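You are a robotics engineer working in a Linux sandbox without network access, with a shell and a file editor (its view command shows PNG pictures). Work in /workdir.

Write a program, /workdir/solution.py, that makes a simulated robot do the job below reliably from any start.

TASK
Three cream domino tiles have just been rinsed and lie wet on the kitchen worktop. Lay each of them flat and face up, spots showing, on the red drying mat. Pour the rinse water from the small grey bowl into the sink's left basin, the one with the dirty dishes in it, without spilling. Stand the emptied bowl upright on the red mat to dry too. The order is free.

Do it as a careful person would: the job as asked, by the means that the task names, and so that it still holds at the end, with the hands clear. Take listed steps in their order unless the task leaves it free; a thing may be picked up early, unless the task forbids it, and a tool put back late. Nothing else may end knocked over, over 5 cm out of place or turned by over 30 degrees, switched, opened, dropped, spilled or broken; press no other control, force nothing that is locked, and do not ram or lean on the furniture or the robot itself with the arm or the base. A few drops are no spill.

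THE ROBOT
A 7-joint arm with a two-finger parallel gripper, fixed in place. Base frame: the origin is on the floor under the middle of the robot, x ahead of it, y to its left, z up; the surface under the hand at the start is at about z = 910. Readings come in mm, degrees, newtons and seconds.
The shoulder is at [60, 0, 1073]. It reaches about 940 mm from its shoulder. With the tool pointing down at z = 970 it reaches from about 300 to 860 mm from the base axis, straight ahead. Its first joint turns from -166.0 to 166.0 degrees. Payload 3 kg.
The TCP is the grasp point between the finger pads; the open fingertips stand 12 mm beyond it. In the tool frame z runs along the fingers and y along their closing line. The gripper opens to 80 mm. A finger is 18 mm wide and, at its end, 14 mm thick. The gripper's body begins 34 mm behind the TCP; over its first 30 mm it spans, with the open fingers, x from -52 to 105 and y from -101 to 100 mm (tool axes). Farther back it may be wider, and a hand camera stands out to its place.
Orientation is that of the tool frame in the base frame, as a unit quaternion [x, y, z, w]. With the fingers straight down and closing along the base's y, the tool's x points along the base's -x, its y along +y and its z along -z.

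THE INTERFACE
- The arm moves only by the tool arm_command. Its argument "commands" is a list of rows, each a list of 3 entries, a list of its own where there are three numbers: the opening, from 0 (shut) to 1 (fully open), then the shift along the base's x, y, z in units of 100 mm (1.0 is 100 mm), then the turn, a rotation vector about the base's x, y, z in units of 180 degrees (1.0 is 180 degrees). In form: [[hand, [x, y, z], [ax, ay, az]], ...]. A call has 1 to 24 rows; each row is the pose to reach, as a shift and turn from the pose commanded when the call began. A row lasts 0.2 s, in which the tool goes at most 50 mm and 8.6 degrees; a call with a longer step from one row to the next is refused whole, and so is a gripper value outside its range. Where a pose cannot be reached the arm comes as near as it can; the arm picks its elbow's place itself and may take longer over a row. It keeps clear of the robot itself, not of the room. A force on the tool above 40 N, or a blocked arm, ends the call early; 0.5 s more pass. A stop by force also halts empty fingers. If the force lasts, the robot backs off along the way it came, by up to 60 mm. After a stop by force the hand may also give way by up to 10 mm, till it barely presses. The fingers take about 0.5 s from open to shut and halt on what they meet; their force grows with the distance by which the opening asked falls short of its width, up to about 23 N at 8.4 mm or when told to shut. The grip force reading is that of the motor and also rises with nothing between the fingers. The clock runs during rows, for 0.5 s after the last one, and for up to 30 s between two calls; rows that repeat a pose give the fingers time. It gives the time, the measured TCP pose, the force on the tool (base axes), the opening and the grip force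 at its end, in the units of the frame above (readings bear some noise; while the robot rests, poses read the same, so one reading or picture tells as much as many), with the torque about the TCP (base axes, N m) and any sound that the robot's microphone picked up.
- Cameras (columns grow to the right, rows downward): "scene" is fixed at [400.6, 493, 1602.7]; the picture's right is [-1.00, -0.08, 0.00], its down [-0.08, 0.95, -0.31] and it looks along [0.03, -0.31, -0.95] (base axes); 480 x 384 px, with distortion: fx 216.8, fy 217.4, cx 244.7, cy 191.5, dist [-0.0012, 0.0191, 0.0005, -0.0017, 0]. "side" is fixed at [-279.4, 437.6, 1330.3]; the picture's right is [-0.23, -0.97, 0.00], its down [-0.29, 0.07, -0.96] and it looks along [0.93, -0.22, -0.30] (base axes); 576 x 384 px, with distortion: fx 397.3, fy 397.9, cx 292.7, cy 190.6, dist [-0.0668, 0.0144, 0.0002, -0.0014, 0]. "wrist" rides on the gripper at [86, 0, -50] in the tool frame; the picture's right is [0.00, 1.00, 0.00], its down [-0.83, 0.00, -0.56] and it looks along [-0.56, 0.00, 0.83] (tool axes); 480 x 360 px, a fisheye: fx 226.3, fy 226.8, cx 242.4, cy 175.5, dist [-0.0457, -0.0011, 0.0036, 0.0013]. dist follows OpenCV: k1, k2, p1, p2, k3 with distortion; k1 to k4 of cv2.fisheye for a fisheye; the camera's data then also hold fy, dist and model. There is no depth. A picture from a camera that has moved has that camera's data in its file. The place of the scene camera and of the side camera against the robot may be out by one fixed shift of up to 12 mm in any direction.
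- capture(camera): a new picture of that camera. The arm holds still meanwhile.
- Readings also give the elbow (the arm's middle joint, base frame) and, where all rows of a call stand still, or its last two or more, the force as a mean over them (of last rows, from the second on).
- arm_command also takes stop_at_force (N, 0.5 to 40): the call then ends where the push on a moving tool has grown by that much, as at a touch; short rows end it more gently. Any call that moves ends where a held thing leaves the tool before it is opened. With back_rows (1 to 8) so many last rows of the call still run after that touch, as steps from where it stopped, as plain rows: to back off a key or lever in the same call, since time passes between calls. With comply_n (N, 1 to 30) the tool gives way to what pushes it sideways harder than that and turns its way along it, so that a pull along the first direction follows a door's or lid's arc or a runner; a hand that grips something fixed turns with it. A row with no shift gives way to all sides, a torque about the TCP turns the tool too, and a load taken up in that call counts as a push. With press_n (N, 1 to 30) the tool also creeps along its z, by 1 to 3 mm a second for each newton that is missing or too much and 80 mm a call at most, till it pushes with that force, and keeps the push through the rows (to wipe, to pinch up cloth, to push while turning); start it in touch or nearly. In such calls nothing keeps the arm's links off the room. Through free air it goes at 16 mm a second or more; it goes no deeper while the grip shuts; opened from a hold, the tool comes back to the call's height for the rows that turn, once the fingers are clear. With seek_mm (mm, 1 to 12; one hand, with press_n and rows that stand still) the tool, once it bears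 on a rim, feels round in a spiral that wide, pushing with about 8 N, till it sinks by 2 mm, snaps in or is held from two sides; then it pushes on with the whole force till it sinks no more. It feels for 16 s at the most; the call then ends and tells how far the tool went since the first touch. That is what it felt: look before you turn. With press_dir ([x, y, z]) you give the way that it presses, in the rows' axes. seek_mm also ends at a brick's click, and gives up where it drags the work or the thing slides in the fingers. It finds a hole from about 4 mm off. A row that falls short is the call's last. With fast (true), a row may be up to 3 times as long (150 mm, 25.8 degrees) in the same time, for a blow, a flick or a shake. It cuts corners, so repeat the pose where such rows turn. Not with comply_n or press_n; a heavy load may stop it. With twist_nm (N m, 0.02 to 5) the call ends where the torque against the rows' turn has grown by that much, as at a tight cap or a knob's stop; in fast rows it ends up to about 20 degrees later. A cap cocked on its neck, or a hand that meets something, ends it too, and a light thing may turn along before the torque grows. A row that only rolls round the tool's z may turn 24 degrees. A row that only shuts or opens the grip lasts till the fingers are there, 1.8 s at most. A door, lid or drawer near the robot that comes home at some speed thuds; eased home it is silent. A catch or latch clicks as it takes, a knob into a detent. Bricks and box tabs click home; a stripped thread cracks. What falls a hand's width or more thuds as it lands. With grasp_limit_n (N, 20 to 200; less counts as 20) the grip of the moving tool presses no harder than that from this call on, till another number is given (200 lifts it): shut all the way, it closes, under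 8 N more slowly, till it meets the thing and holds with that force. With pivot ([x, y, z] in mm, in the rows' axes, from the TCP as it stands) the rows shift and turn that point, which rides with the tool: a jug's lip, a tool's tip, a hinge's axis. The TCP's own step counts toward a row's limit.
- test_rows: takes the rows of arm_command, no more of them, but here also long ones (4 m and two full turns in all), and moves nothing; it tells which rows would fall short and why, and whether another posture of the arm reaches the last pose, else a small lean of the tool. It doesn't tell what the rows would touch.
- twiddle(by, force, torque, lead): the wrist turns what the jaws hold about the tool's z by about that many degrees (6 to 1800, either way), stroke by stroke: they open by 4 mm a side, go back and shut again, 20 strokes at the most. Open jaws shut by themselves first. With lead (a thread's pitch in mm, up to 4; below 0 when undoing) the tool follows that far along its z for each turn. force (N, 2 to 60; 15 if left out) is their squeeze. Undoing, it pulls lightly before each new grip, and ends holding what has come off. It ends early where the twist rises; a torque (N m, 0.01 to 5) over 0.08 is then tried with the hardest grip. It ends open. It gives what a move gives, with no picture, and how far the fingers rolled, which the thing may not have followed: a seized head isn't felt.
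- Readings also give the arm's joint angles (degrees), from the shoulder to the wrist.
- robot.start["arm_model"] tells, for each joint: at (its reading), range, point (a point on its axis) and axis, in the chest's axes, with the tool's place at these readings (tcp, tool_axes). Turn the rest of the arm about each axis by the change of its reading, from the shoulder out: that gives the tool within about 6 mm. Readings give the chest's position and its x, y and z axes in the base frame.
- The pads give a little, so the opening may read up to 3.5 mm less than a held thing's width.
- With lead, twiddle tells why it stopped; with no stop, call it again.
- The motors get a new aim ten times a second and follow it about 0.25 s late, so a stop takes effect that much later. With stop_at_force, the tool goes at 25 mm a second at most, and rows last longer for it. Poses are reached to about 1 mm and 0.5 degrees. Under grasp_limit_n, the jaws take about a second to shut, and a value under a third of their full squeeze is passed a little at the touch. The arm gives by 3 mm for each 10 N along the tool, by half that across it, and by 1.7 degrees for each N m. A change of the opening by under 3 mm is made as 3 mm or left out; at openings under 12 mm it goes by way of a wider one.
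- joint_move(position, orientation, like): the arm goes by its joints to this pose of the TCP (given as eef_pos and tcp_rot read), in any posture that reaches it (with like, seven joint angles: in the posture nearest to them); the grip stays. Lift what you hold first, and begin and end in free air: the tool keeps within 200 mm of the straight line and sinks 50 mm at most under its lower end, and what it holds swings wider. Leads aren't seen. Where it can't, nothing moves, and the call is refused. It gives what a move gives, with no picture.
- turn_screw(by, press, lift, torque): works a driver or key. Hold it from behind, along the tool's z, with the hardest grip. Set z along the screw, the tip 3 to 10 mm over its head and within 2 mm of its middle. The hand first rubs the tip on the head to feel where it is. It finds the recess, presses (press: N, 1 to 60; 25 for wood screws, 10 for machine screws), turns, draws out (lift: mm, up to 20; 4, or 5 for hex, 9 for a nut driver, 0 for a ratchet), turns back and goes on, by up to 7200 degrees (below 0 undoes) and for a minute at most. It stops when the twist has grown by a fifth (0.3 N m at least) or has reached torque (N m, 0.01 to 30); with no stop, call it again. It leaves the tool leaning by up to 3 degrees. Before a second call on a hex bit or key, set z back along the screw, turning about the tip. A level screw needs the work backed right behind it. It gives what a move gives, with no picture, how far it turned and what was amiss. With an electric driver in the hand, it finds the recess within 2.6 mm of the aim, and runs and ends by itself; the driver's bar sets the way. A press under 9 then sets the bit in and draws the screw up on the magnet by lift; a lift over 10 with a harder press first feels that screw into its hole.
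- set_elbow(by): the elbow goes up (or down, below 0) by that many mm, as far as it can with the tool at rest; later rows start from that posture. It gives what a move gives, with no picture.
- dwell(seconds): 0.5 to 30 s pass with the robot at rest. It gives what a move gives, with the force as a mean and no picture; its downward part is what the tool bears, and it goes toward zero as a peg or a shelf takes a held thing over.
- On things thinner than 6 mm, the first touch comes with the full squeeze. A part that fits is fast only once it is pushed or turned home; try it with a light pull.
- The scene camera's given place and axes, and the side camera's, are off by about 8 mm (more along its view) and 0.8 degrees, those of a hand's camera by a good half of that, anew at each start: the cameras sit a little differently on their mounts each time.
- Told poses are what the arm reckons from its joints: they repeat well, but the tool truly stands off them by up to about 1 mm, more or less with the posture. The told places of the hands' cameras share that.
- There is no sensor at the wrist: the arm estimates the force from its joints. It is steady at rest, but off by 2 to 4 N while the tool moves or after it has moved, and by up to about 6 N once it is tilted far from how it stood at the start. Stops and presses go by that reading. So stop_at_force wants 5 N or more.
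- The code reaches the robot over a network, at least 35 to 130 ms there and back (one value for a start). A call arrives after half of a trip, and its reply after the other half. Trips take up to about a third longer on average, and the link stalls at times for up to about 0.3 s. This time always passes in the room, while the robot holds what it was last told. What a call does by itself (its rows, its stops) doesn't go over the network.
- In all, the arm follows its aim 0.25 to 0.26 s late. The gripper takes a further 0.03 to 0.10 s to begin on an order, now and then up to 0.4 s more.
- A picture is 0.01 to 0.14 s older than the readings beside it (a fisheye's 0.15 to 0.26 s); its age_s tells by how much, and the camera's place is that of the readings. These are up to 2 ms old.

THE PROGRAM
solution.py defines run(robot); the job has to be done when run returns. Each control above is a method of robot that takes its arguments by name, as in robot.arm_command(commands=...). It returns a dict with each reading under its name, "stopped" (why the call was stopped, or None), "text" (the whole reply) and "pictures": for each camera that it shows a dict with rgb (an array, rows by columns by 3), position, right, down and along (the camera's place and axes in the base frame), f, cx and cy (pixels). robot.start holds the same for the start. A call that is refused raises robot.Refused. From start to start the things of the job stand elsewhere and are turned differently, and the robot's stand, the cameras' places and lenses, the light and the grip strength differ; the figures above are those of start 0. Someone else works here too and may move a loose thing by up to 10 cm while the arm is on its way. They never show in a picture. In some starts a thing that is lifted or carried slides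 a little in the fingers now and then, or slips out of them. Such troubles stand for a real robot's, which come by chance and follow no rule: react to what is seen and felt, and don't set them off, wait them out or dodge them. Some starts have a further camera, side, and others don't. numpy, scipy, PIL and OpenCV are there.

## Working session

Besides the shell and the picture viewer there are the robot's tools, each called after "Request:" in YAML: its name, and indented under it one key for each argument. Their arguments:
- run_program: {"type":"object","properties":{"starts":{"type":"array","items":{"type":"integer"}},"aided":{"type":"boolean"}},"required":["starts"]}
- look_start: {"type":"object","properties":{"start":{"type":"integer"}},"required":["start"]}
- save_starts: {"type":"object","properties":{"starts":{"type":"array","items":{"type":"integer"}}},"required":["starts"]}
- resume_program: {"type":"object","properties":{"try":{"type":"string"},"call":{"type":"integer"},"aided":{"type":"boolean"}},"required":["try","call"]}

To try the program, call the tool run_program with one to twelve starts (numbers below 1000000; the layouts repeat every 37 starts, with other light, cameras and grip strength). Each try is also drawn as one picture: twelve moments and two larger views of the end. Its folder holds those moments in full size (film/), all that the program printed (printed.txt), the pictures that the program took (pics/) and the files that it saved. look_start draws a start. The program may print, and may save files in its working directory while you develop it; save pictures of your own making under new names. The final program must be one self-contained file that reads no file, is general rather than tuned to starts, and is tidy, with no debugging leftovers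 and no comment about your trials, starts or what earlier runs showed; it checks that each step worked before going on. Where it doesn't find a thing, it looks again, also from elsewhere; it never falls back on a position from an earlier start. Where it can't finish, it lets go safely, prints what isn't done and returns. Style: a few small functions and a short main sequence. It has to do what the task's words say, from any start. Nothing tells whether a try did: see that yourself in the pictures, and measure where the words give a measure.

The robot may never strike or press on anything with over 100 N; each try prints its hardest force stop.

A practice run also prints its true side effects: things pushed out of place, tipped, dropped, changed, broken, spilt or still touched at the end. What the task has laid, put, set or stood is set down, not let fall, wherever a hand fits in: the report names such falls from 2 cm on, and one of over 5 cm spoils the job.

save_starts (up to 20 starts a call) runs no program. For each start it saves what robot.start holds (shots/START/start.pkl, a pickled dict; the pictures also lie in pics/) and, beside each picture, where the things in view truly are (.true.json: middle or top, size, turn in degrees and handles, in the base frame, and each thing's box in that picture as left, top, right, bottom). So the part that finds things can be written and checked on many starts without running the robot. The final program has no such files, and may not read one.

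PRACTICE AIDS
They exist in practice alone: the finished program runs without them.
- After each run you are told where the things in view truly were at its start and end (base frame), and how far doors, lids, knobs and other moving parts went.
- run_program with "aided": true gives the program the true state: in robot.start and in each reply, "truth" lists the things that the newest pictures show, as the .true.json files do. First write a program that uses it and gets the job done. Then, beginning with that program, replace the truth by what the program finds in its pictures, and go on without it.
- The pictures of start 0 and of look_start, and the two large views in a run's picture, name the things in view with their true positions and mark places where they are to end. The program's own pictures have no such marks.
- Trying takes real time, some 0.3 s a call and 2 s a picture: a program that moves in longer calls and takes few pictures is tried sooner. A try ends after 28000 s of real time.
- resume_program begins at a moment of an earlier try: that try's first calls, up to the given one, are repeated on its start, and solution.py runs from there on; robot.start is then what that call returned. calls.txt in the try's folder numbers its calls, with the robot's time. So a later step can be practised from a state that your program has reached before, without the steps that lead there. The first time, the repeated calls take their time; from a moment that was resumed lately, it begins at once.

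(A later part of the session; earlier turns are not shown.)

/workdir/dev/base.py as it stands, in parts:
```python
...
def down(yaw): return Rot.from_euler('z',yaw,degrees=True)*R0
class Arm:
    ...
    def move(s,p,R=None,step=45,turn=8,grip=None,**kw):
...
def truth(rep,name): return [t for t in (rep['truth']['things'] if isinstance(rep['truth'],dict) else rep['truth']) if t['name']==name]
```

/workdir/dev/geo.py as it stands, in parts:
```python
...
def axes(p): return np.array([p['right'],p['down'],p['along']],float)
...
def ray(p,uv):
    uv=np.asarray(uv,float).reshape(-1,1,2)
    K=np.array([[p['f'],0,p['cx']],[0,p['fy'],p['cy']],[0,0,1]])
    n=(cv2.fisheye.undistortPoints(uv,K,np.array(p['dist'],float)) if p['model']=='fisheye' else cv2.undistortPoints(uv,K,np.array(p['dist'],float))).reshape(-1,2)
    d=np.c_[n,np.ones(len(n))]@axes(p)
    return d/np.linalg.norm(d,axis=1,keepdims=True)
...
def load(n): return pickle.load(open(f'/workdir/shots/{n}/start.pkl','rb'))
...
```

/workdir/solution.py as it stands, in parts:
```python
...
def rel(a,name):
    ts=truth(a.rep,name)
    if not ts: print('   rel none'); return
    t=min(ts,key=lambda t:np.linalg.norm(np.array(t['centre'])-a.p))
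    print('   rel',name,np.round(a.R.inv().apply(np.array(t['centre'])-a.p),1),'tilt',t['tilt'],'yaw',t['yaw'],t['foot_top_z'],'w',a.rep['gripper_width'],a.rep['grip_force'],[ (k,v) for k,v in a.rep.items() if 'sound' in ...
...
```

View /tmp/a.png

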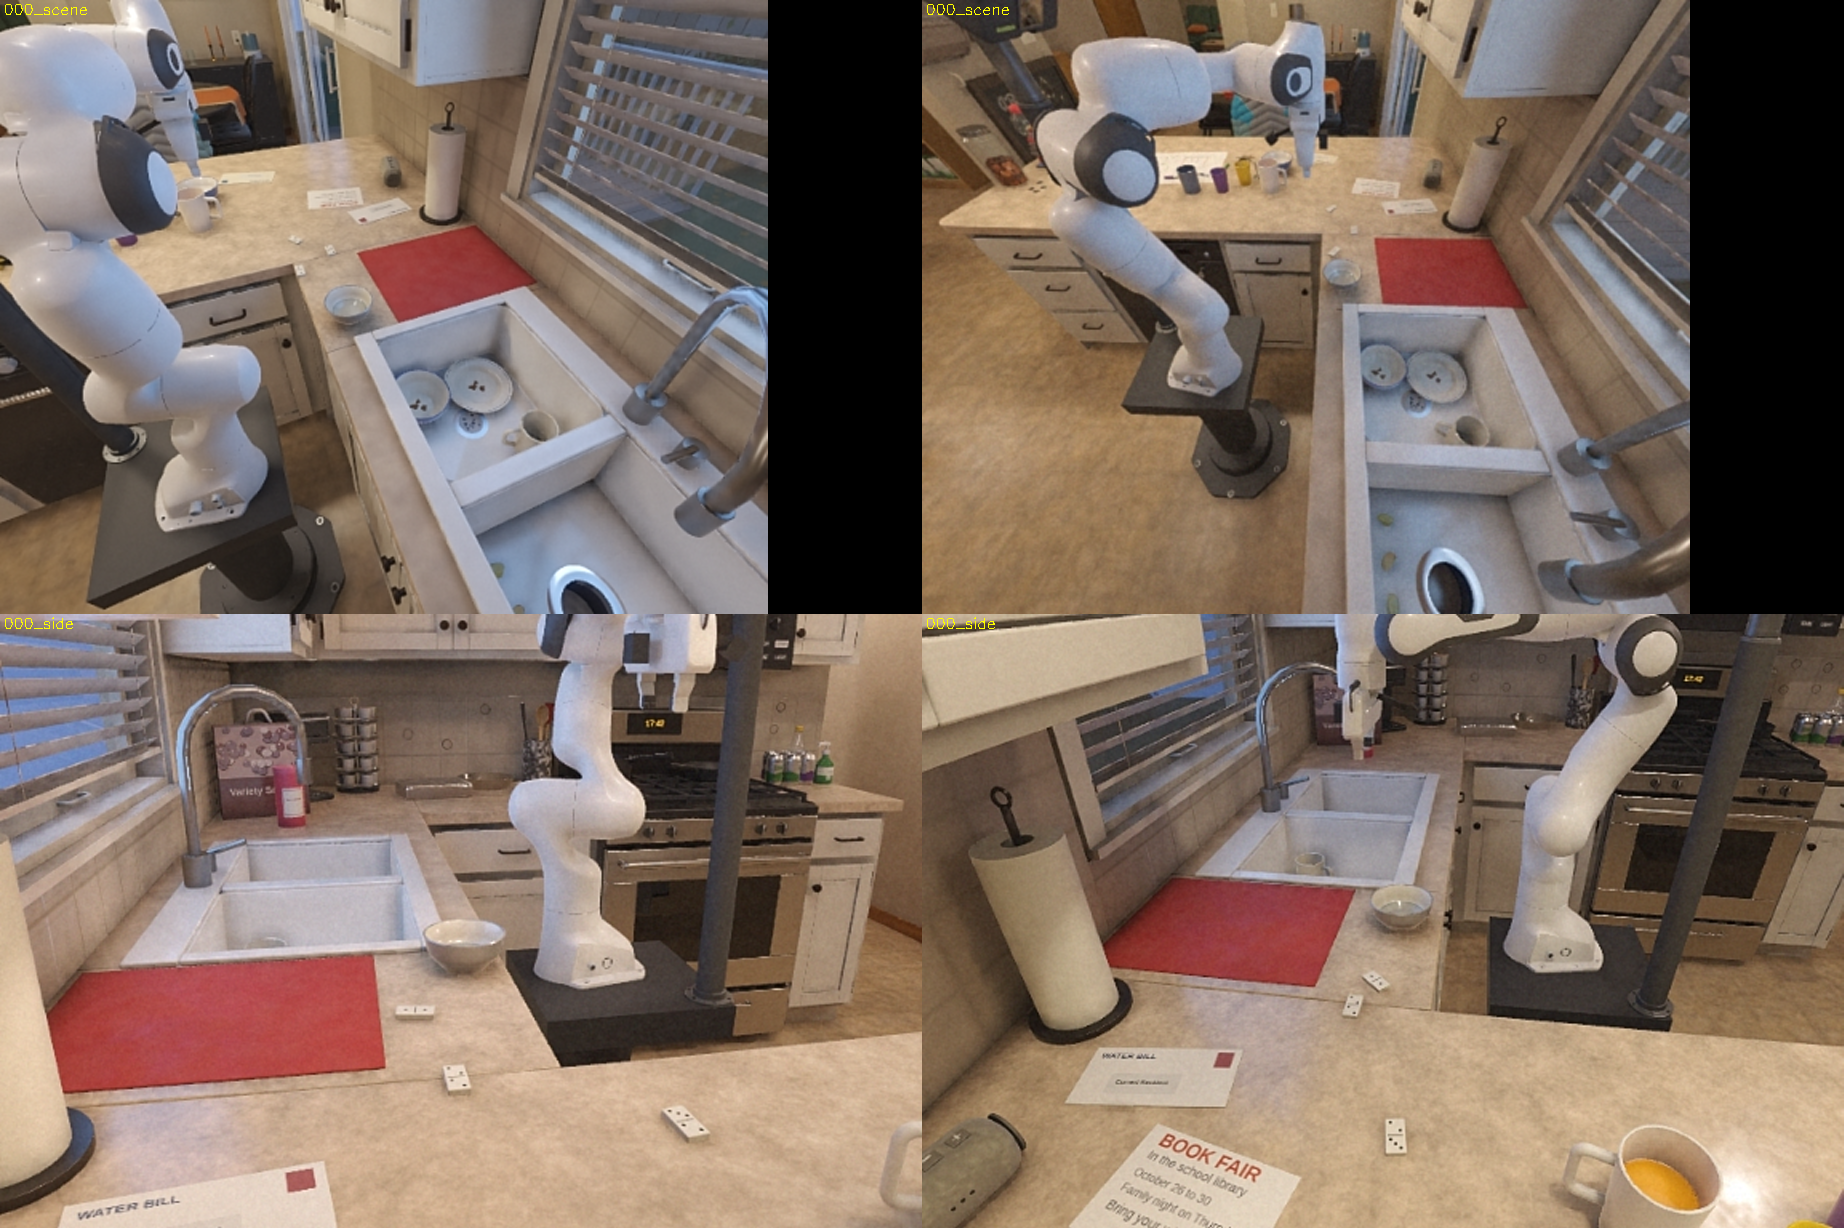

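```bash
cd /workdir/dev; python3 - <<'E'
from geo import *
obs=[(4,'scene',(260,52),(720,300)),(2,'scene',(336,59),(770,300)),(14,'side',(178,34),(670,250))]
A=np.zeros((3,3));b=np.zeros(3)
for n,c,uv,M in obs:
    p=load(n)['pictures'][c]; d=ray(p,uv)[0]; o=p['position']-[*M,0]
    P=np.eye(3)-np.outer(d,d); A+=P; b+=P@o
print('cabinet corner rel. mat centre',np.linalg.solve(A,b))
E
cat > e4.py <<'E'
import json,builtins
def print(*a,**k): pass
def run(robot):
    a=Arm(robot); log=[]
    def shot(tag):
        rep=robot.capture(camera='wrist')
        log.append(dict(tag=tag,pic=rep['pictures']['wrist'],truth=rep['truth'],p=a.p,R=a.R.as_quat(),j=a.rep['joint angles']))
        return rep
    for k,(x,y,z,yaw) in enumerate([(440,0,1200,0),(420,260,1200,0),(330,460,1160,45),(400,400,1130,110),(230,560,1160,70)]):
        a.move([x,y,z],down(yaw)); T=shot(f'survey{k}')
        if k==1: T1=T
    Ds={tuple(t['centre']):t for l in log for t in l['truth'] if t['name']=='domino'}
    for c,D in list(Ds.items()):
        yaw=(D['yaw']+90+20)%180-20
        c=np.array(c); r=np.hypot(c[0]-60,c[1]); 
        if r>760: c[:2]=np.array([60,0])+(c[:2]-[60,0])*760/r
        a.move([c[0],c[1],1040],down(yaw),grip=0.6); shot('hover')
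    B=np.array(truth(T1,'small bowl')[0]['centre'])
    a.move([B[0]+20,B[1],1080],down(0),grip=1); shot('bowl')
    pickle.dump(log,open('log.pkl','wb'))
E
cat base.py e4.py > ../solution.py
```

```text
cabinet corner rel. mat centre [ -74.02595966   75.37894204 1383.97579639]
```

Request:
run_program:
  starts: [1,4,6,7,9,10,11,14,15,19]
  aided: true

```text
start 1: the program ran to its end; ended at 21 s after 18 calls; force stops 0; side effects: none; picture: runs/005_start1/film.png
truly, at the start (base frame, mm): domino middle [422.0, 402.0, 914.0], turned 24.0 degrees; drying mat middle [770.0, 300.0, 912.0], turned -180.0 degrees; domino middle [489.0, 505.0, 914.0], turned -180.0 degrees; domino middle [670.0, 544.0, 914.0], turned 79.0 degrees; small bowl middle [428.0, 204.0, 937.0], turned 33.0 degrees; left sink bowl middle [665.0, -80.0, 810.0], turned -90.0 degrees; juice jug middle [150.0, 803.0, 970.0], turned -20.0 degrees
truly, at the end (base frame, mm): domino middle [422.0, 402.0, 914.0], turned 24.0 degrees; drying mat middle [770.0, 300.0, 912.0], turned -180.0 degrees; domino middle [489.0, 505.0, 914.0], turned -180.0 degrees; domino middle [670.0, 544.0, 914.0], turned 79.0 degrees; small bowl middle [428.0, 204.0, 937.0], turned 33.0 degrees; left sink bowl middle [665.0, -80.0, 810.0], turned -90.0 degrees; cereal bowl middle [565.0, 10.0, 754.0], turned -180.0 degrees
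truly, parts that move: disposal switch turns from -25 (shut) to 25 (open) degrees: -25 at the start, -25 to -25 on the way, -25 at the end; container cupboard drawer slides from 0 (shut) to 420 (open) mm: 0 at the start, 0 to 0 on the way, 0 at the end; speaker louder key slides from 0 (shut) to 2 (open) mm: -0 at the start, -0 to -0 on the way, -0 at the end; speaker quieter key slides from 0 (shut) to 2 (open) mm: -0 at the start, -0 to -0 on the way, -0 at the end

start 4: the program ran to its end; ended at 23 s after 18 calls; force stops 0; side effects: none; picture: runs/005_start4/film.png
truly, at the start (base frame, mm): domino middle [331.0, 439.0, 914.0], turned -1.0 degrees; drying mat middle [720.0, 300.0, 912.0], turned 180.0 degrees; domino middle [439.0, 505.0, 914.0], turned 180.0 degrees; domino middle [352.0, 605.0, 914.0], turned -150.0 degrees; small bowl middle [408.0, 211.0, 937.0], turned 42.0 degrees; left sink bowl middle [615.0, -80.0, 810.0], turned -90.0 degrees; juice jug middle [100.0, 803.0, 970.0], turned -20.0 degrees
truly, at the end (base frame, mm): domino middle [331.0, 439.0, 914.0], turned -1.0 degrees; drying mat middle [720.0, 300.0, 912.0], turned 180.0 degrees; domino middle [439.0, 505.0, 914.0], turned 180.0 degrees; domino middle [352.0, 605.0, 914.0], turned -150.0 degrees; small bowl middle [408.0, 211.0, 937.0], turned 42.0 degrees; left sink bowl middle [615.0, -80.0, 810.0], turned -90.0 degrees; disposal switch middle [347.0, 340.0, 767.0], turned to -25.0 degrees (shut -25.0, open 25.0); cereal bowl middle [515.0, 10.0, 754.0], turned 180.0 degrees
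truly, parts that move: disposal switch turns from -25 (shut) to 25 (open) degrees: -25 at the start, -25 to -25 on the way, -25 at the end; container cupboard drawer slides from 0 (shut) to 420 (open) mm: 0 at the start, 0 to 0 on the way, 0 at the end

start 6: the program ran to its end; ended at 21 s after 18 calls; force stops 0; side effects: none; picture: runs/005_start6/film.png
truly, at the start (base frame, mm): domino middle [469.0, 493.0, 914.0], turned -47.0 degrees; drying mat middle [720.0, 350.0, 912.0], turned -180.0 degrees; domino middle [439.0, 555.0, 914.0], turned -180.0 degrees; domino middle [262.0, 715.0, 914.0], turned -90.0 degrees; small bowl middle [414.0, 286.0, 937.0], turned -144.0 degrees; left sink bowl middle [615.0, -30.0, 810.0], turned -90.0 degrees
truly, at the end (base frame, mm): domino middle [469.0, 493.0, 914.0], turned -47.0 degrees; drying mat middle [720.0, 350.0, 912.0], turned -180.0 degrees; domino middle [439.0, 555.0, 914.0], turned -180.0 degrees; domino middle [262.0, 715.0, 914.0], turned -90.0 degrees; small bowl middle [414.0, 286.0, 937.0], turned -144.0 degrees; left sink bowl middle [615.0, -30.0, 810.0], turned -90.0 degrees; disposal switch middle [347.0, 390.0, 767.0], turned to -25.0 degrees (shut -25.0, open 25.0); cereal bowl middle [515.0, 60.0, 754.0], turned -180.0 degrees
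truly, parts that move: faucet spout turns from -50 (shut) to 50 (open) degrees: 41 at the start, 41 to 41 on the way, 41 at the end; disposal switch turns from -25 (shut) to 25 (open) degrees: -25 at the start, -25 to -25 on the way, -25 at the end; container cupboard drawer slides from 0 (shut) to 420 (open) mm: 0 at the start, 0 to 0 on the way, 0 at the end

start 7: the program ran to its end; ended at 22 s after 18 calls; force stops 0; side effects: none; picture: runs/005_start7/film.png
truly, at the start (base frame, mm): domino middle [435.0, 327.0, 914.0], turned 55.0 degrees; drying mat middle [770.0, 250.0, 912.0], turned -180.0 degrees; domino middle [489.0, 455.0, 914.0], turned -180.0 degrees; domino middle [380.0, 578.0, 914.0], turned -75.0 degrees; small bowl middle [469.0, 201.0, 937.0], turned -18.0 degrees; left sink bowl middle [665.0, -130.0, 810.0], turned -90.0 degrees
truly, at the end (base frame, mm): domino middle [435.0, 327.0, 914.0], turned 55.0 degrees; drying mat middle [770.0, 250.0, 912.0], turned -180.0 degrees; domino middle [489.0, 455.0, 914.0], turned -180.0 degrees; domino middle [380.0, 578.0, 914.0], turned -75.0 degrees; small bowl middle [469.0, 201.0, 937.0], turned -18.0 degrees; left sink bowl middle [665.0, -130.0, 810.0], turned -90.0 degrees; disposal switch middle [397.0, 290.0, 767.0], turned to -25.0 degrees (shut -25.0, open 25.0); cereal bowl middle [565.0, -40.0, 754.0], turned -180.0 degrees
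truly, parts that move: disposal switch turns from -25 (shut) to 25 (open) degrees: -25 at the start, -25 to -25 on the way, -25 at the end; container cupboard drawer slides from 0 (shut) to 420 (open) mm: 0 at the start, 0 to 0 on the way, 0 at the end

start 9: the program ran to its end; ended at 26 s after 18 calls; force stops 0; side effects: none; picture: runs/005_start9/film.png
truly, at the start (base frame, mm): domino middle [416.0, 490.0, 914.0], turned 80.0 degrees; drying mat middle [670.0, 450.0, 912.0], turned 180.0 degrees; domino middle [389.0, 655.0, 914.0], turned 180.0 degrees; domino middle [187.0, 770.0, 914.0], turned -173.0 degrees; small bowl middle [330.0, 341.0, 937.0], turned 56.0 degrees; left sink bowl middle [565.0, 70.0, 810.0], turned -90.0 degrees
truly, at the end (base frame, mm): domino middle [416.0, 490.0, 914.0], turned 80.0 degrees; drying mat middle [670.0, 450.0, 912.0], turned 180.0 degrees; domino middle [389.0, 655.0, 914.0], turned 180.0 degrees; domino middle [187.0, 770.0, 914.0], turned -173.0 degrees; small bowl middle [330.0, 341.0, 937.0], turned 56.0 degrees; left sink bowl middle [565.0, 70.0, 810.0], turned -90.0 degrees; cereal bowl middle [465.0, 160.0, 754.0], turned 180.0 degrees
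truly, parts that move: faucet spout turns from -50 (shut) to 50 (open) degrees: 41 at the start, 41 to 41 on the way, 41 at the end; container cupboard drawer slides from 0 (shut) to 420 (open) mm: 0 at the start, 0 to 0 on the way, 0 at the end; disposal switch turns from -25 (shut) to 25 (open) degrees: -25 at the start, -25 to -25 on the way, -25 at the end

start 10: the program ran to its end; ended at 18 s after 18 calls; force stops 0; side effects: none; picture: runs/005_start10/film.png
truly, at the start (base frame, mm): domino middle [491.0, 418.0, 914.0], turned 179.0 degrees; drying mat middle [770.0, 350.0, 912.0], turned -180.0 degrees; domino middle [489.0, 555.0, 914.0], turned -180.0 degrees; domino middle [694.0, 570.0, 914.0], turned -5.0 degrees; small bowl middle [453.0, 279.0, 937.0], turned -27.0 degrees; left sink bowl middle [665.0, -30.0, 810.0], turned -90.0 degrees
truly, at the end (base frame, mm): domino middle [491.0, 418.0, 914.0], turned 179.0 degrees; drying mat middle [770.0, 350.0, 912.0], turned -180.0 degrees; domino middle [489.0, 555.0, 914.0], turned -180.0 degrees; domino middle [694.0, 570.0, 914.0], turned -5.0 degrees; small bowl middle [453.0, 279.0, 937.0], turned -27.0 degrees; left sink bowl middle [665.0, -30.0, 810.0], turned -90.0 degrees; cereal bowl middle [565.0, 60.0, 754.0], turned -180.0 degrees
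truly, parts that move: disposal switch turns from -25 (shut) to 25 (open) degrees: -25 at the start, -25 to -25 on the way, -25 at the end

start 11: the program ran to its end; ended at 24 s after 18 calls; force stops 0; side effects: none; picture: runs/005_start11/film.png
truly, at the start (base frame, mm): domino middle [363.0, 418.0, 914.0], turned 34.0 degrees; drying mat middle [670.0, 300.0, 912.0], turned 180.0 degrees; domino middle [389.0, 505.0, 914.0], turned 180.0 degrees; domino middle [457.0, 613.0, 914.0], turned 73.0 degrees; small bowl middle [333.0, 221.0, 937.0], turned -75.0 degrees; left sink bowl middle [565.0, -80.0, 810.0], turned -90.0 degrees
truly, at the end (base frame, mm): domino middle [363.0, 418.0, 914.0], turned 34.0 degrees; drying mat middle [670.0, 300.0, 912.0], turned 180.0 degrees; domino middle [389.0, 505.0, 914.0], turned 180.0 degrees; domino middle [457.0, 613.0, 914.0], turned 73.0 degrees; small bowl middle [333.0, 221.0, 937.0], turned -75.0 degrees; left sink bowl middle [565.0, -80.0, 810.0], turned -90.0 degrees; cereal bowl middle [465.0, 10.0, 754.0], turned 180.0 degrees
truly, parts that move: faucet spout turns from -50 (shut) to 50 (open) degrees: 41 at the start, 41 to 41 on the way, 41 at the end; disposal switch turns from -25 (shut) to 25 (open) degrees: -25 at the start, -25 to -25 on the way, -25 at the end; speaker louder key slides from 0 (shut) to 2 (open) mm: -0 at the start, -0 to -0 on the way, -0 at the end; speaker quieter key slides from 0 (shut) to 2 (open) mm: -0 at the start, -0 to -0 on the way, -0 at the end; speaker play key slides from 0 (shut) to 2 (open) mm: -0 at the start, -0 to -0 on the way, -0 at the end

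start 14: the program ran to its end; ended at 19 s after 18 calls; force stops 0; side effects: none; picture: runs/005_start14/film.png
truly, at the start (base frame, mm): domino middle [364.0, 389.0, 914.0], turned 46.0 degrees; drying mat middle [670.0, 250.0, 912.0], turned 180.0 degrees; domino middle [389.0, 455.0, 914.0], turned 180.0 degrees; domino middle [291.0, 677.0, 914.0], turned 10.0 degrees; small bowl middle [348.0, 197.0, 937.0], turned -123.0 degrees; left sink bowl middle [565.0, -130.0, 810.0], turned -90.0 degrees
truly, at the end (base frame, mm): domino middle [364.0, 389.0, 914.0], turned 46.0 degrees; drying mat middle [670.0, 250.0, 912.0], turned 180.0 degrees; domino middle [389.0, 455.0, 914.0], turned 180.0 degrees; domino middle [291.0, 677.0, 914.0], turned 10.0 degrees; small bowl middle [348.0, 197.0, 937.0], turned -123.0 degrees; left sink bowl middle [565.0, -130.0, 810.0], turned -90.0 degrees; cereal bowl middle [465.0, -40.0, 754.0], turned 180.0 degrees
truly, parts that move: disposal switch turns from -25 (shut) to 25 (open) degrees: -25 at the start, -25 to -25 on the way, -25 at the end; container cupboard drawer slides from 0 (shut) to 420 (open) mm: 0 at the start, 0 to 0 on the way, 0 at the end

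start 15: the program ran to its end; ended at 25 s after 18 calls; force stops 0; side effects: none; picture: runs/005_start15/film.png
truly, at the start (base frame, mm): domino middle [422.0, 322.0, 914.0], turned -39.0 degrees; drying mat middle [720.0, 300.0, 912.0], turned 180.0 degrees; domino middle [439.0, 505.0, 914.0], turned 180.0 degrees; domino middle [405.0, 556.0, 914.0], turned 91.0 degrees; small bowl middle [432.0, 221.0, 937.0], turned -1.0 degrees; left sink bowl middle [615.0, -80.0, 810.0], turned -90.0 degrees; juice jug middle [100.0, 803.0, 970.0], turned -20.0 degrees
truly, at the end (base frame, mm): domino middle [422.0, 322.0, 914.0], turned -39.0 degrees; drying mat middle [720.0, 300.0, 912.0], turned 180.0 degrees; domino middle [439.0, 505.0, 914.0], turned 180.0 degrees; domino middle [405.0, 556.0, 914.0], turned 91.0 degrees; small bowl middle [432.0, 221.0, 937.0], turned -1.0 degrees; left sink bowl middle [615.0, -80.0, 810.0], turned -90.0 degrees; cereal bowl middle [515.0, 10.0, 754.0], turned 180.0 degrees
truly, parts that move: disposal switch turns from -25 (shut) to 25 (open) degrees: -25 at the start, -25 to -25 on the way, -25 at the end; container cupboard drawer slides from 0 (shut) to 420 (open) mm: 0 at the start, 0 to 0 on the way, 0 at the end

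start 19: the program ran to its end; ended at 22 s after 18 calls; force stops 0; side effects: none; picture: runs/005_start19/film.png
truly, at the start (base frame, mm): domino middle [447.0, 324.0, 914.0], turned -81.0 degrees; drying mat middle [720.0, 300.0, 912.0], turned 180.0 degrees; domino middle [439.0, 505.0, 914.0], turned 180.0 degrees; domino middle [663.0, 556.0, 914.0], turned -10.0 degrees; small bowl middle [393.0, 207.0, 937.0], turned -152.0 degrees; left sink bowl middle [615.0, -80.0, 810.0], turned -90.0 degrees; disposal switch middle [347.0, 340.0, 767.0], turned to -25.0 degrees (shut -25.0, open 25.0)
truly, at the end (base frame, mm): domino middle [447.0, 324.0, 914.0], turned -81.0 degrees; drying mat middle [720.0, 300.0, 912.0], turned 180.0 degrees; domino middle [439.0, 505.0, 914.0], turned 180.0 degrees; domino middle [663.0, 556.0, 914.0], turned -10.0 degrees; small bowl middle [393.0, 207.0, 937.0], turned -152.0 degrees; left sink bowl middle [615.0, -80.0, 810.0], turned -90.0 degrees; disposal switch middle [347.0, 340.0, 767.0], turned to -25.0 degrees (shut -25.0, open 25.0); cereal bowl middle [515.0, 10.0, 754.0], turned 180.0 degrees
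truly, parts that move: disposal switch turns from -25 (shut) to 25 (open) degrees: -25 at the start, -25 to -25 on the way, -25 at the end; container cupboard drawer slides from 0 (shut) to 420 (open) mm: 0 at the start, 0 to 0 on the way, 0 at the end; speaker louder key slides from 0 (shut) to 2 (open) mm: -0 at the start, -0 to -0 on the way, -0 at the end; speaker quieter key slides from 0 (shut) to 2 (open) mm: -0 at the start, -0 to -0 on the way, -0 at the end; speaker play key slides from 0 (shut) to 2 (open) mm: -0 at the start, -0 to -0 on the way, -0 at the end
```

```bash
cd /workdir/dev; ls ../runs/005_start1; cat > vis.py <<'E'
import numpy as np, cv2, itertools
from scipy.optimize import least_squares
from scipy.spatial.transform import Rotation as Rot
TOP=910.0
class View:
    """A wrist picture; `fix` corrects the camera's stated place and axes."""
    def __init__(s,pic,fix=np.zeros(6)):
        s.pic=pic; s.rgb=pic['rgb'].astype(np.float32)
        s.K=np.array([[pic['f'],0,pic['cx']],[0,pic['fy'],pic['cy']],[0,0,1.]]); s.dist=np.array(pic['dist'],float)
        s.correct(fix)
    def correct(s,fix):
        A=np.array([s.pic[k] for k in('right','down','along')],float)
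        s.eye=np.array(s.pic['position'],float)+fix[:3]@A
        s.A=Rot.from_rotvec(fix[3:],degrees=True).as_matrix()@A
    def pixels(s,P):
        q=(P-s.eye)@s.A.T; k=s.dist
        r=np.hypot(q[...,0],q[...,1])+1e-9; t=np.arctan2(r,q[...,2]); t2=t*t
        d=t*(1+t2*(k[0]+t2*(k[1]+t2*(k[2]+t2*k[3]))))/r
        return (q[...,:2]*d[...,None]*np.diag(s.K)[:2]+s.K[:2,2]).astype(np.float32), t
    def sample(s,P):
        uv,t=s.pixels(P)
        h,w=s.rgb.shape[:2]
        rgb=cv2.remap(s.rgb,uv,None,cv2.INTER_CUBIC)
        ok=(t<np.radians(61))&(uv[...,0]>1)&(uv[...,0]<w-2)&(uv[...,1]>1)&(uv[...,1]<h-2)
        return rgb,ok,uv
class Grid:
    def __init__(s,lo,hi,mm):
        s.lo=np.array(lo,float); s.mm=mm
        s.xy=np.stack(np.meshgrid(np.arange(lo[0],hi[0],mm),np.arange(lo[1],hi[1],mm)),-1)
    def at(s,z): return np.dstack([s.xy,np.full(s.xy.shape[:2],z)])
def free(v,uv,half=40):
    # region not hidden by the fingers and the hand
    n=(uv-v.K[:2,2])/np.diag(v.K)[:2]
    side=np.abs(n[...,0]); c=np.arctan2(half,104)
    return (n[...,1]<0.2)|((n[...,1]<0.55)&(side<c-0.09))
def calibrate(views,verbose=False):
    g=Grid((100,-300),(900,950),2.0); maps=[]
    for v in views:
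        rgb,ok,uv=v.sample(g.at(TOP)); ok&=free(v,uv)&(np.linalg.norm(g.xy-v.eye[:2],axis=2)<1.5*(v.eye[2]-TOP))
        L=np.log(rgb.mean(2).clip(0)+20)
        maps.append((cv2.GaussianBlur(L,(0,0),1)-cv2.GaussianBlur(L,(0,0),6),ok))
    H,S=14,14; pairs=[]
    for i,j in itertools.combinations(range(len(views)),2):
        both=cv2.erode((maps[i][1]&maps[j][1]).astype(np.uint8),np.ones((2*H+9,2*H+9)),borderValue=0)
        both[:H+S]=both[-H-S-1:]=0; both[:,:H+S]=both[:,-H-S-1:]=0
        P,Q=[],[]
        for r,c in np.argwhere(both[::12,::12])*12:
            m=cv2.matchTemplate(maps[j][0][r-H-S:r+H+S+1,c-H-S:c+H+S+1],maps[i][0][r-H:r+H+1,c-H:c+H+1],cv2.TM_CCOEFF_NORMED)
            _,best,_,(u,w)=cv2.minMaxLoc(m)
            if best<0.6 or not(0<u<2*S and 0<w<2*S): continue
            m2=m.copy(); m2[max(w-3,0):w+4,max(u-3,0):u+4]=-1
            if m2.max()>best-0.12: continue
            du=(m[w,u-1]-m[w,u+1])/(2*(m[w,u-1]+m[w,u+1]-2*best)); dw=(m[w-1,u]-m[w+1,u])/(2*(m[w-1,u]+m[w+1,u]-2*best))
            P.append([*g.xy[r,c],TOP]); Q.append([*(g.xy[r,c]+g.mm*np.array([u+du-S,w+dw-S])),TOP])
        if P: pairs.append([(views[k],(np.array(X)-views[k].eye)@views[k].A.T) for k,X in((i,P),(j,Q))])
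    def land(v,rays):
        d=rays@v.A; return v.eye[:2]+d[:,:2]*(TOP-v.eye[2])/d[:,2:]
    def res(fix):
        for v in views: v.correct(fix)
        return np.concatenate([(land(*a)-land(*b)).ravel() for a,b in pairs]+[fix/[6,6,6,.6,.6,.6]])
    fix=np.zeros(6)
    for sc in(5,1): fix=least_squares(res,fix,loss='cauchy',f_scale=sc).x
    r=res(fix)
    if verbose: print('n',len(r)//2,'median',np.median(abs(r)).round(2),'fix',fix.round(2))
    return fix
E
cat > t_cal.py <<'E'
from vis import *
import pickle,glob,time
def rect(v,c,yaw,mm=0.5):
    a=np.radians(yaw); u,w=np.meshgrid(np.arange(-40,40,mm),np.arange(-25,25,mm))
    P=np.dstack([c[0]-u*np.sin(a)+w*np.cos(a),c[1]+u*np.cos(a)+w*np.sin(a),u*0+918.])
    im=np.ascontiguousarray(v.sample(P)[0].clip(0,255).astype(np.uint8)); 
    for p in((32,26),(128,26),(32,74),(128,74)): cv2.circle(im,p,1,(255,0,0),-1)
    return im
rows=[]; fixes={}
for d in sorted(glob.glob('../runs/005_*')):
    log=pickle.load(open(d+'/log.pkl','rb')); t=time.time()
    vs=[View(l['pic']) for l in log[:5]]; fix=calibrate(vs,True); fixes[d]=fix
    row=[]
    for l in log[5:8]:
        D=min([t for t in l['truth'] if t['name']=='domino'],key=lambda t:np.linalg.norm(t['centre']-l['p']))
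        row+=[rect(View(l['pic'],fix),D['centre'],D['yaw']),rect(vs[2],D['centre'],D['yaw']),rect(vs[3],D['centre'],D['yaw'])]
    rows.append(np.hstack(row))
print(time.time()-t)
pickle.dump(fixes,open('fixes.pkl','wb'))
cv2.imwrite('/tmp/a.png',np.vstack(rows)[...,::-1])
E
python3 t_cal.py
```

```text
calls.txt
film
film.png
log.pkl
pics
printed.txt
solution.py
n 844 median 1.01 fix [ 5.41  0.35 10.23 -0.36  0.39  0.23]
n 665 median 0.96 fix [ 3.99  4.04  7.21 -0.34 -0.4  -0.18]
n 743 median 0.88 fix [ 5.96 -0.73  4.99  0.39 -0.01  0.52]
n 866 median 1.0 fix [-0.24  6.73 -2.2  -0.07 -0.49 -0.34]
n 844 median 0.96 fix [ 0.8  -2.11 -9.96 -0.1   0.66  0.  ]
n 783 median 0.79 fix [ 0.9  -0.48  8.95 -0.22 -0.02  0.48]
n 940 median 0.58 fix [ 1.76  6.33 -5.88  0.35 -0.38  0.32]
n 658 median 1.35 fix [  1.25   0.79 -10.59   0.31  -0.15   0.12]
n 942 median 0.6 fix [-6.37 -6.21  3.62 -0.03 -0.45  0.16]
n 417 median 1.19 fix [ 0.45  2.16 -3.8  -0.49  0.29 -0.34]
0.6244118213653564
```

View /tmp/a.png

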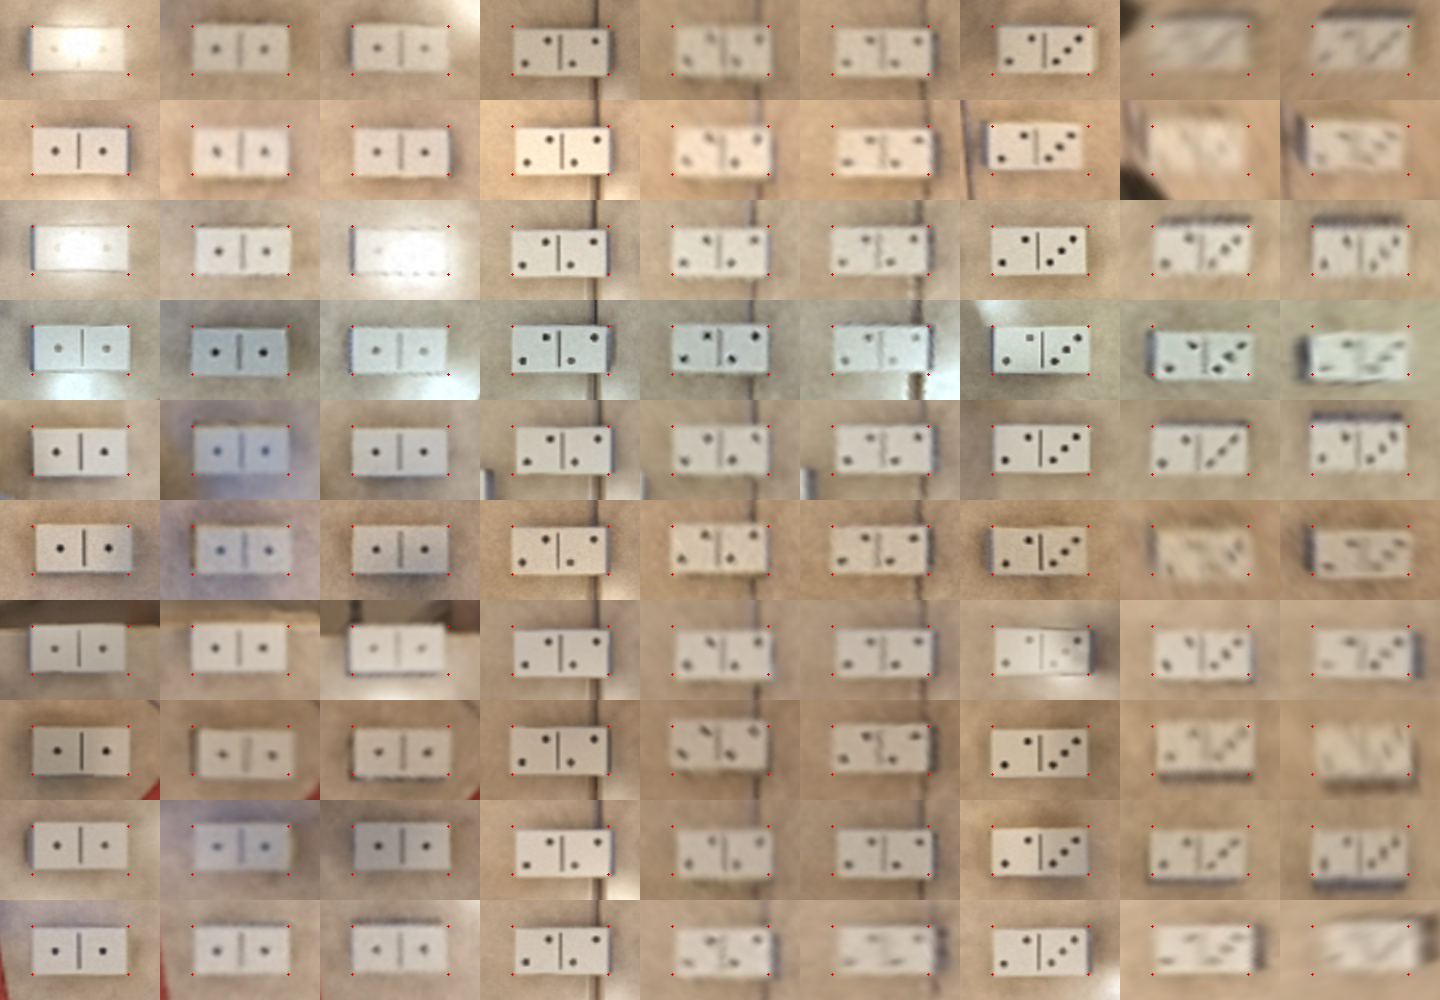

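```bash
cd /workdir/dev; cat > t_b.py <<'E'
from vis import *
import pickle,glob,time
fixes=pickle.load(open('fixes.pkl','rb')); rows=[]; sinks=[]
for d in sorted(glob.glob('../runs/005_*')):
    log=pickle.load(open(d+'/log.pkl','rb'))
    B=[t for t in log[1]['truth'] if t['name']=='small bowl'][0]['centre']
    M=[t for t in log[1]['truth'] if t['name']=='drying mat'][0]['centre']
    g=Grid(np.array(B[:2])-75,np.array(B[:2])+75,0.8); col=[]
    for k in (1,8):
        im=np.ascontiguousarray(View(log[k]['pic'],fixes[d]).sample(g.at(962.))[0].clip(0,255).astype(np.uint8))
        for a in range(0,360,30): cv2.circle(im,(int(round((75+60*np.cos(np.radians(a)))/.8)),int(round((75+60*np.sin(np.radians(a)))/.8))),1,(255,0,0),-1)
        col.append(im)
    rows.append(np.vstack(col))
    g=Grid(np.array(M[:2])+[-440,-700],np.array(M[:2])+[312,60],2)
    sinks.append(View(log[0]['pic'],fixes[d]).sample(g.at(922.))[0].clip(0,255).astype(np.uint8))
cv2.imwrite('/tmp/a.png',np.vstack([np.hstack(rows),np.hstack(sinks[:5]),np.hstack(sinks[5:])])[...,::-1])
E
python3 t_b.py
```

```text
(no output)
```

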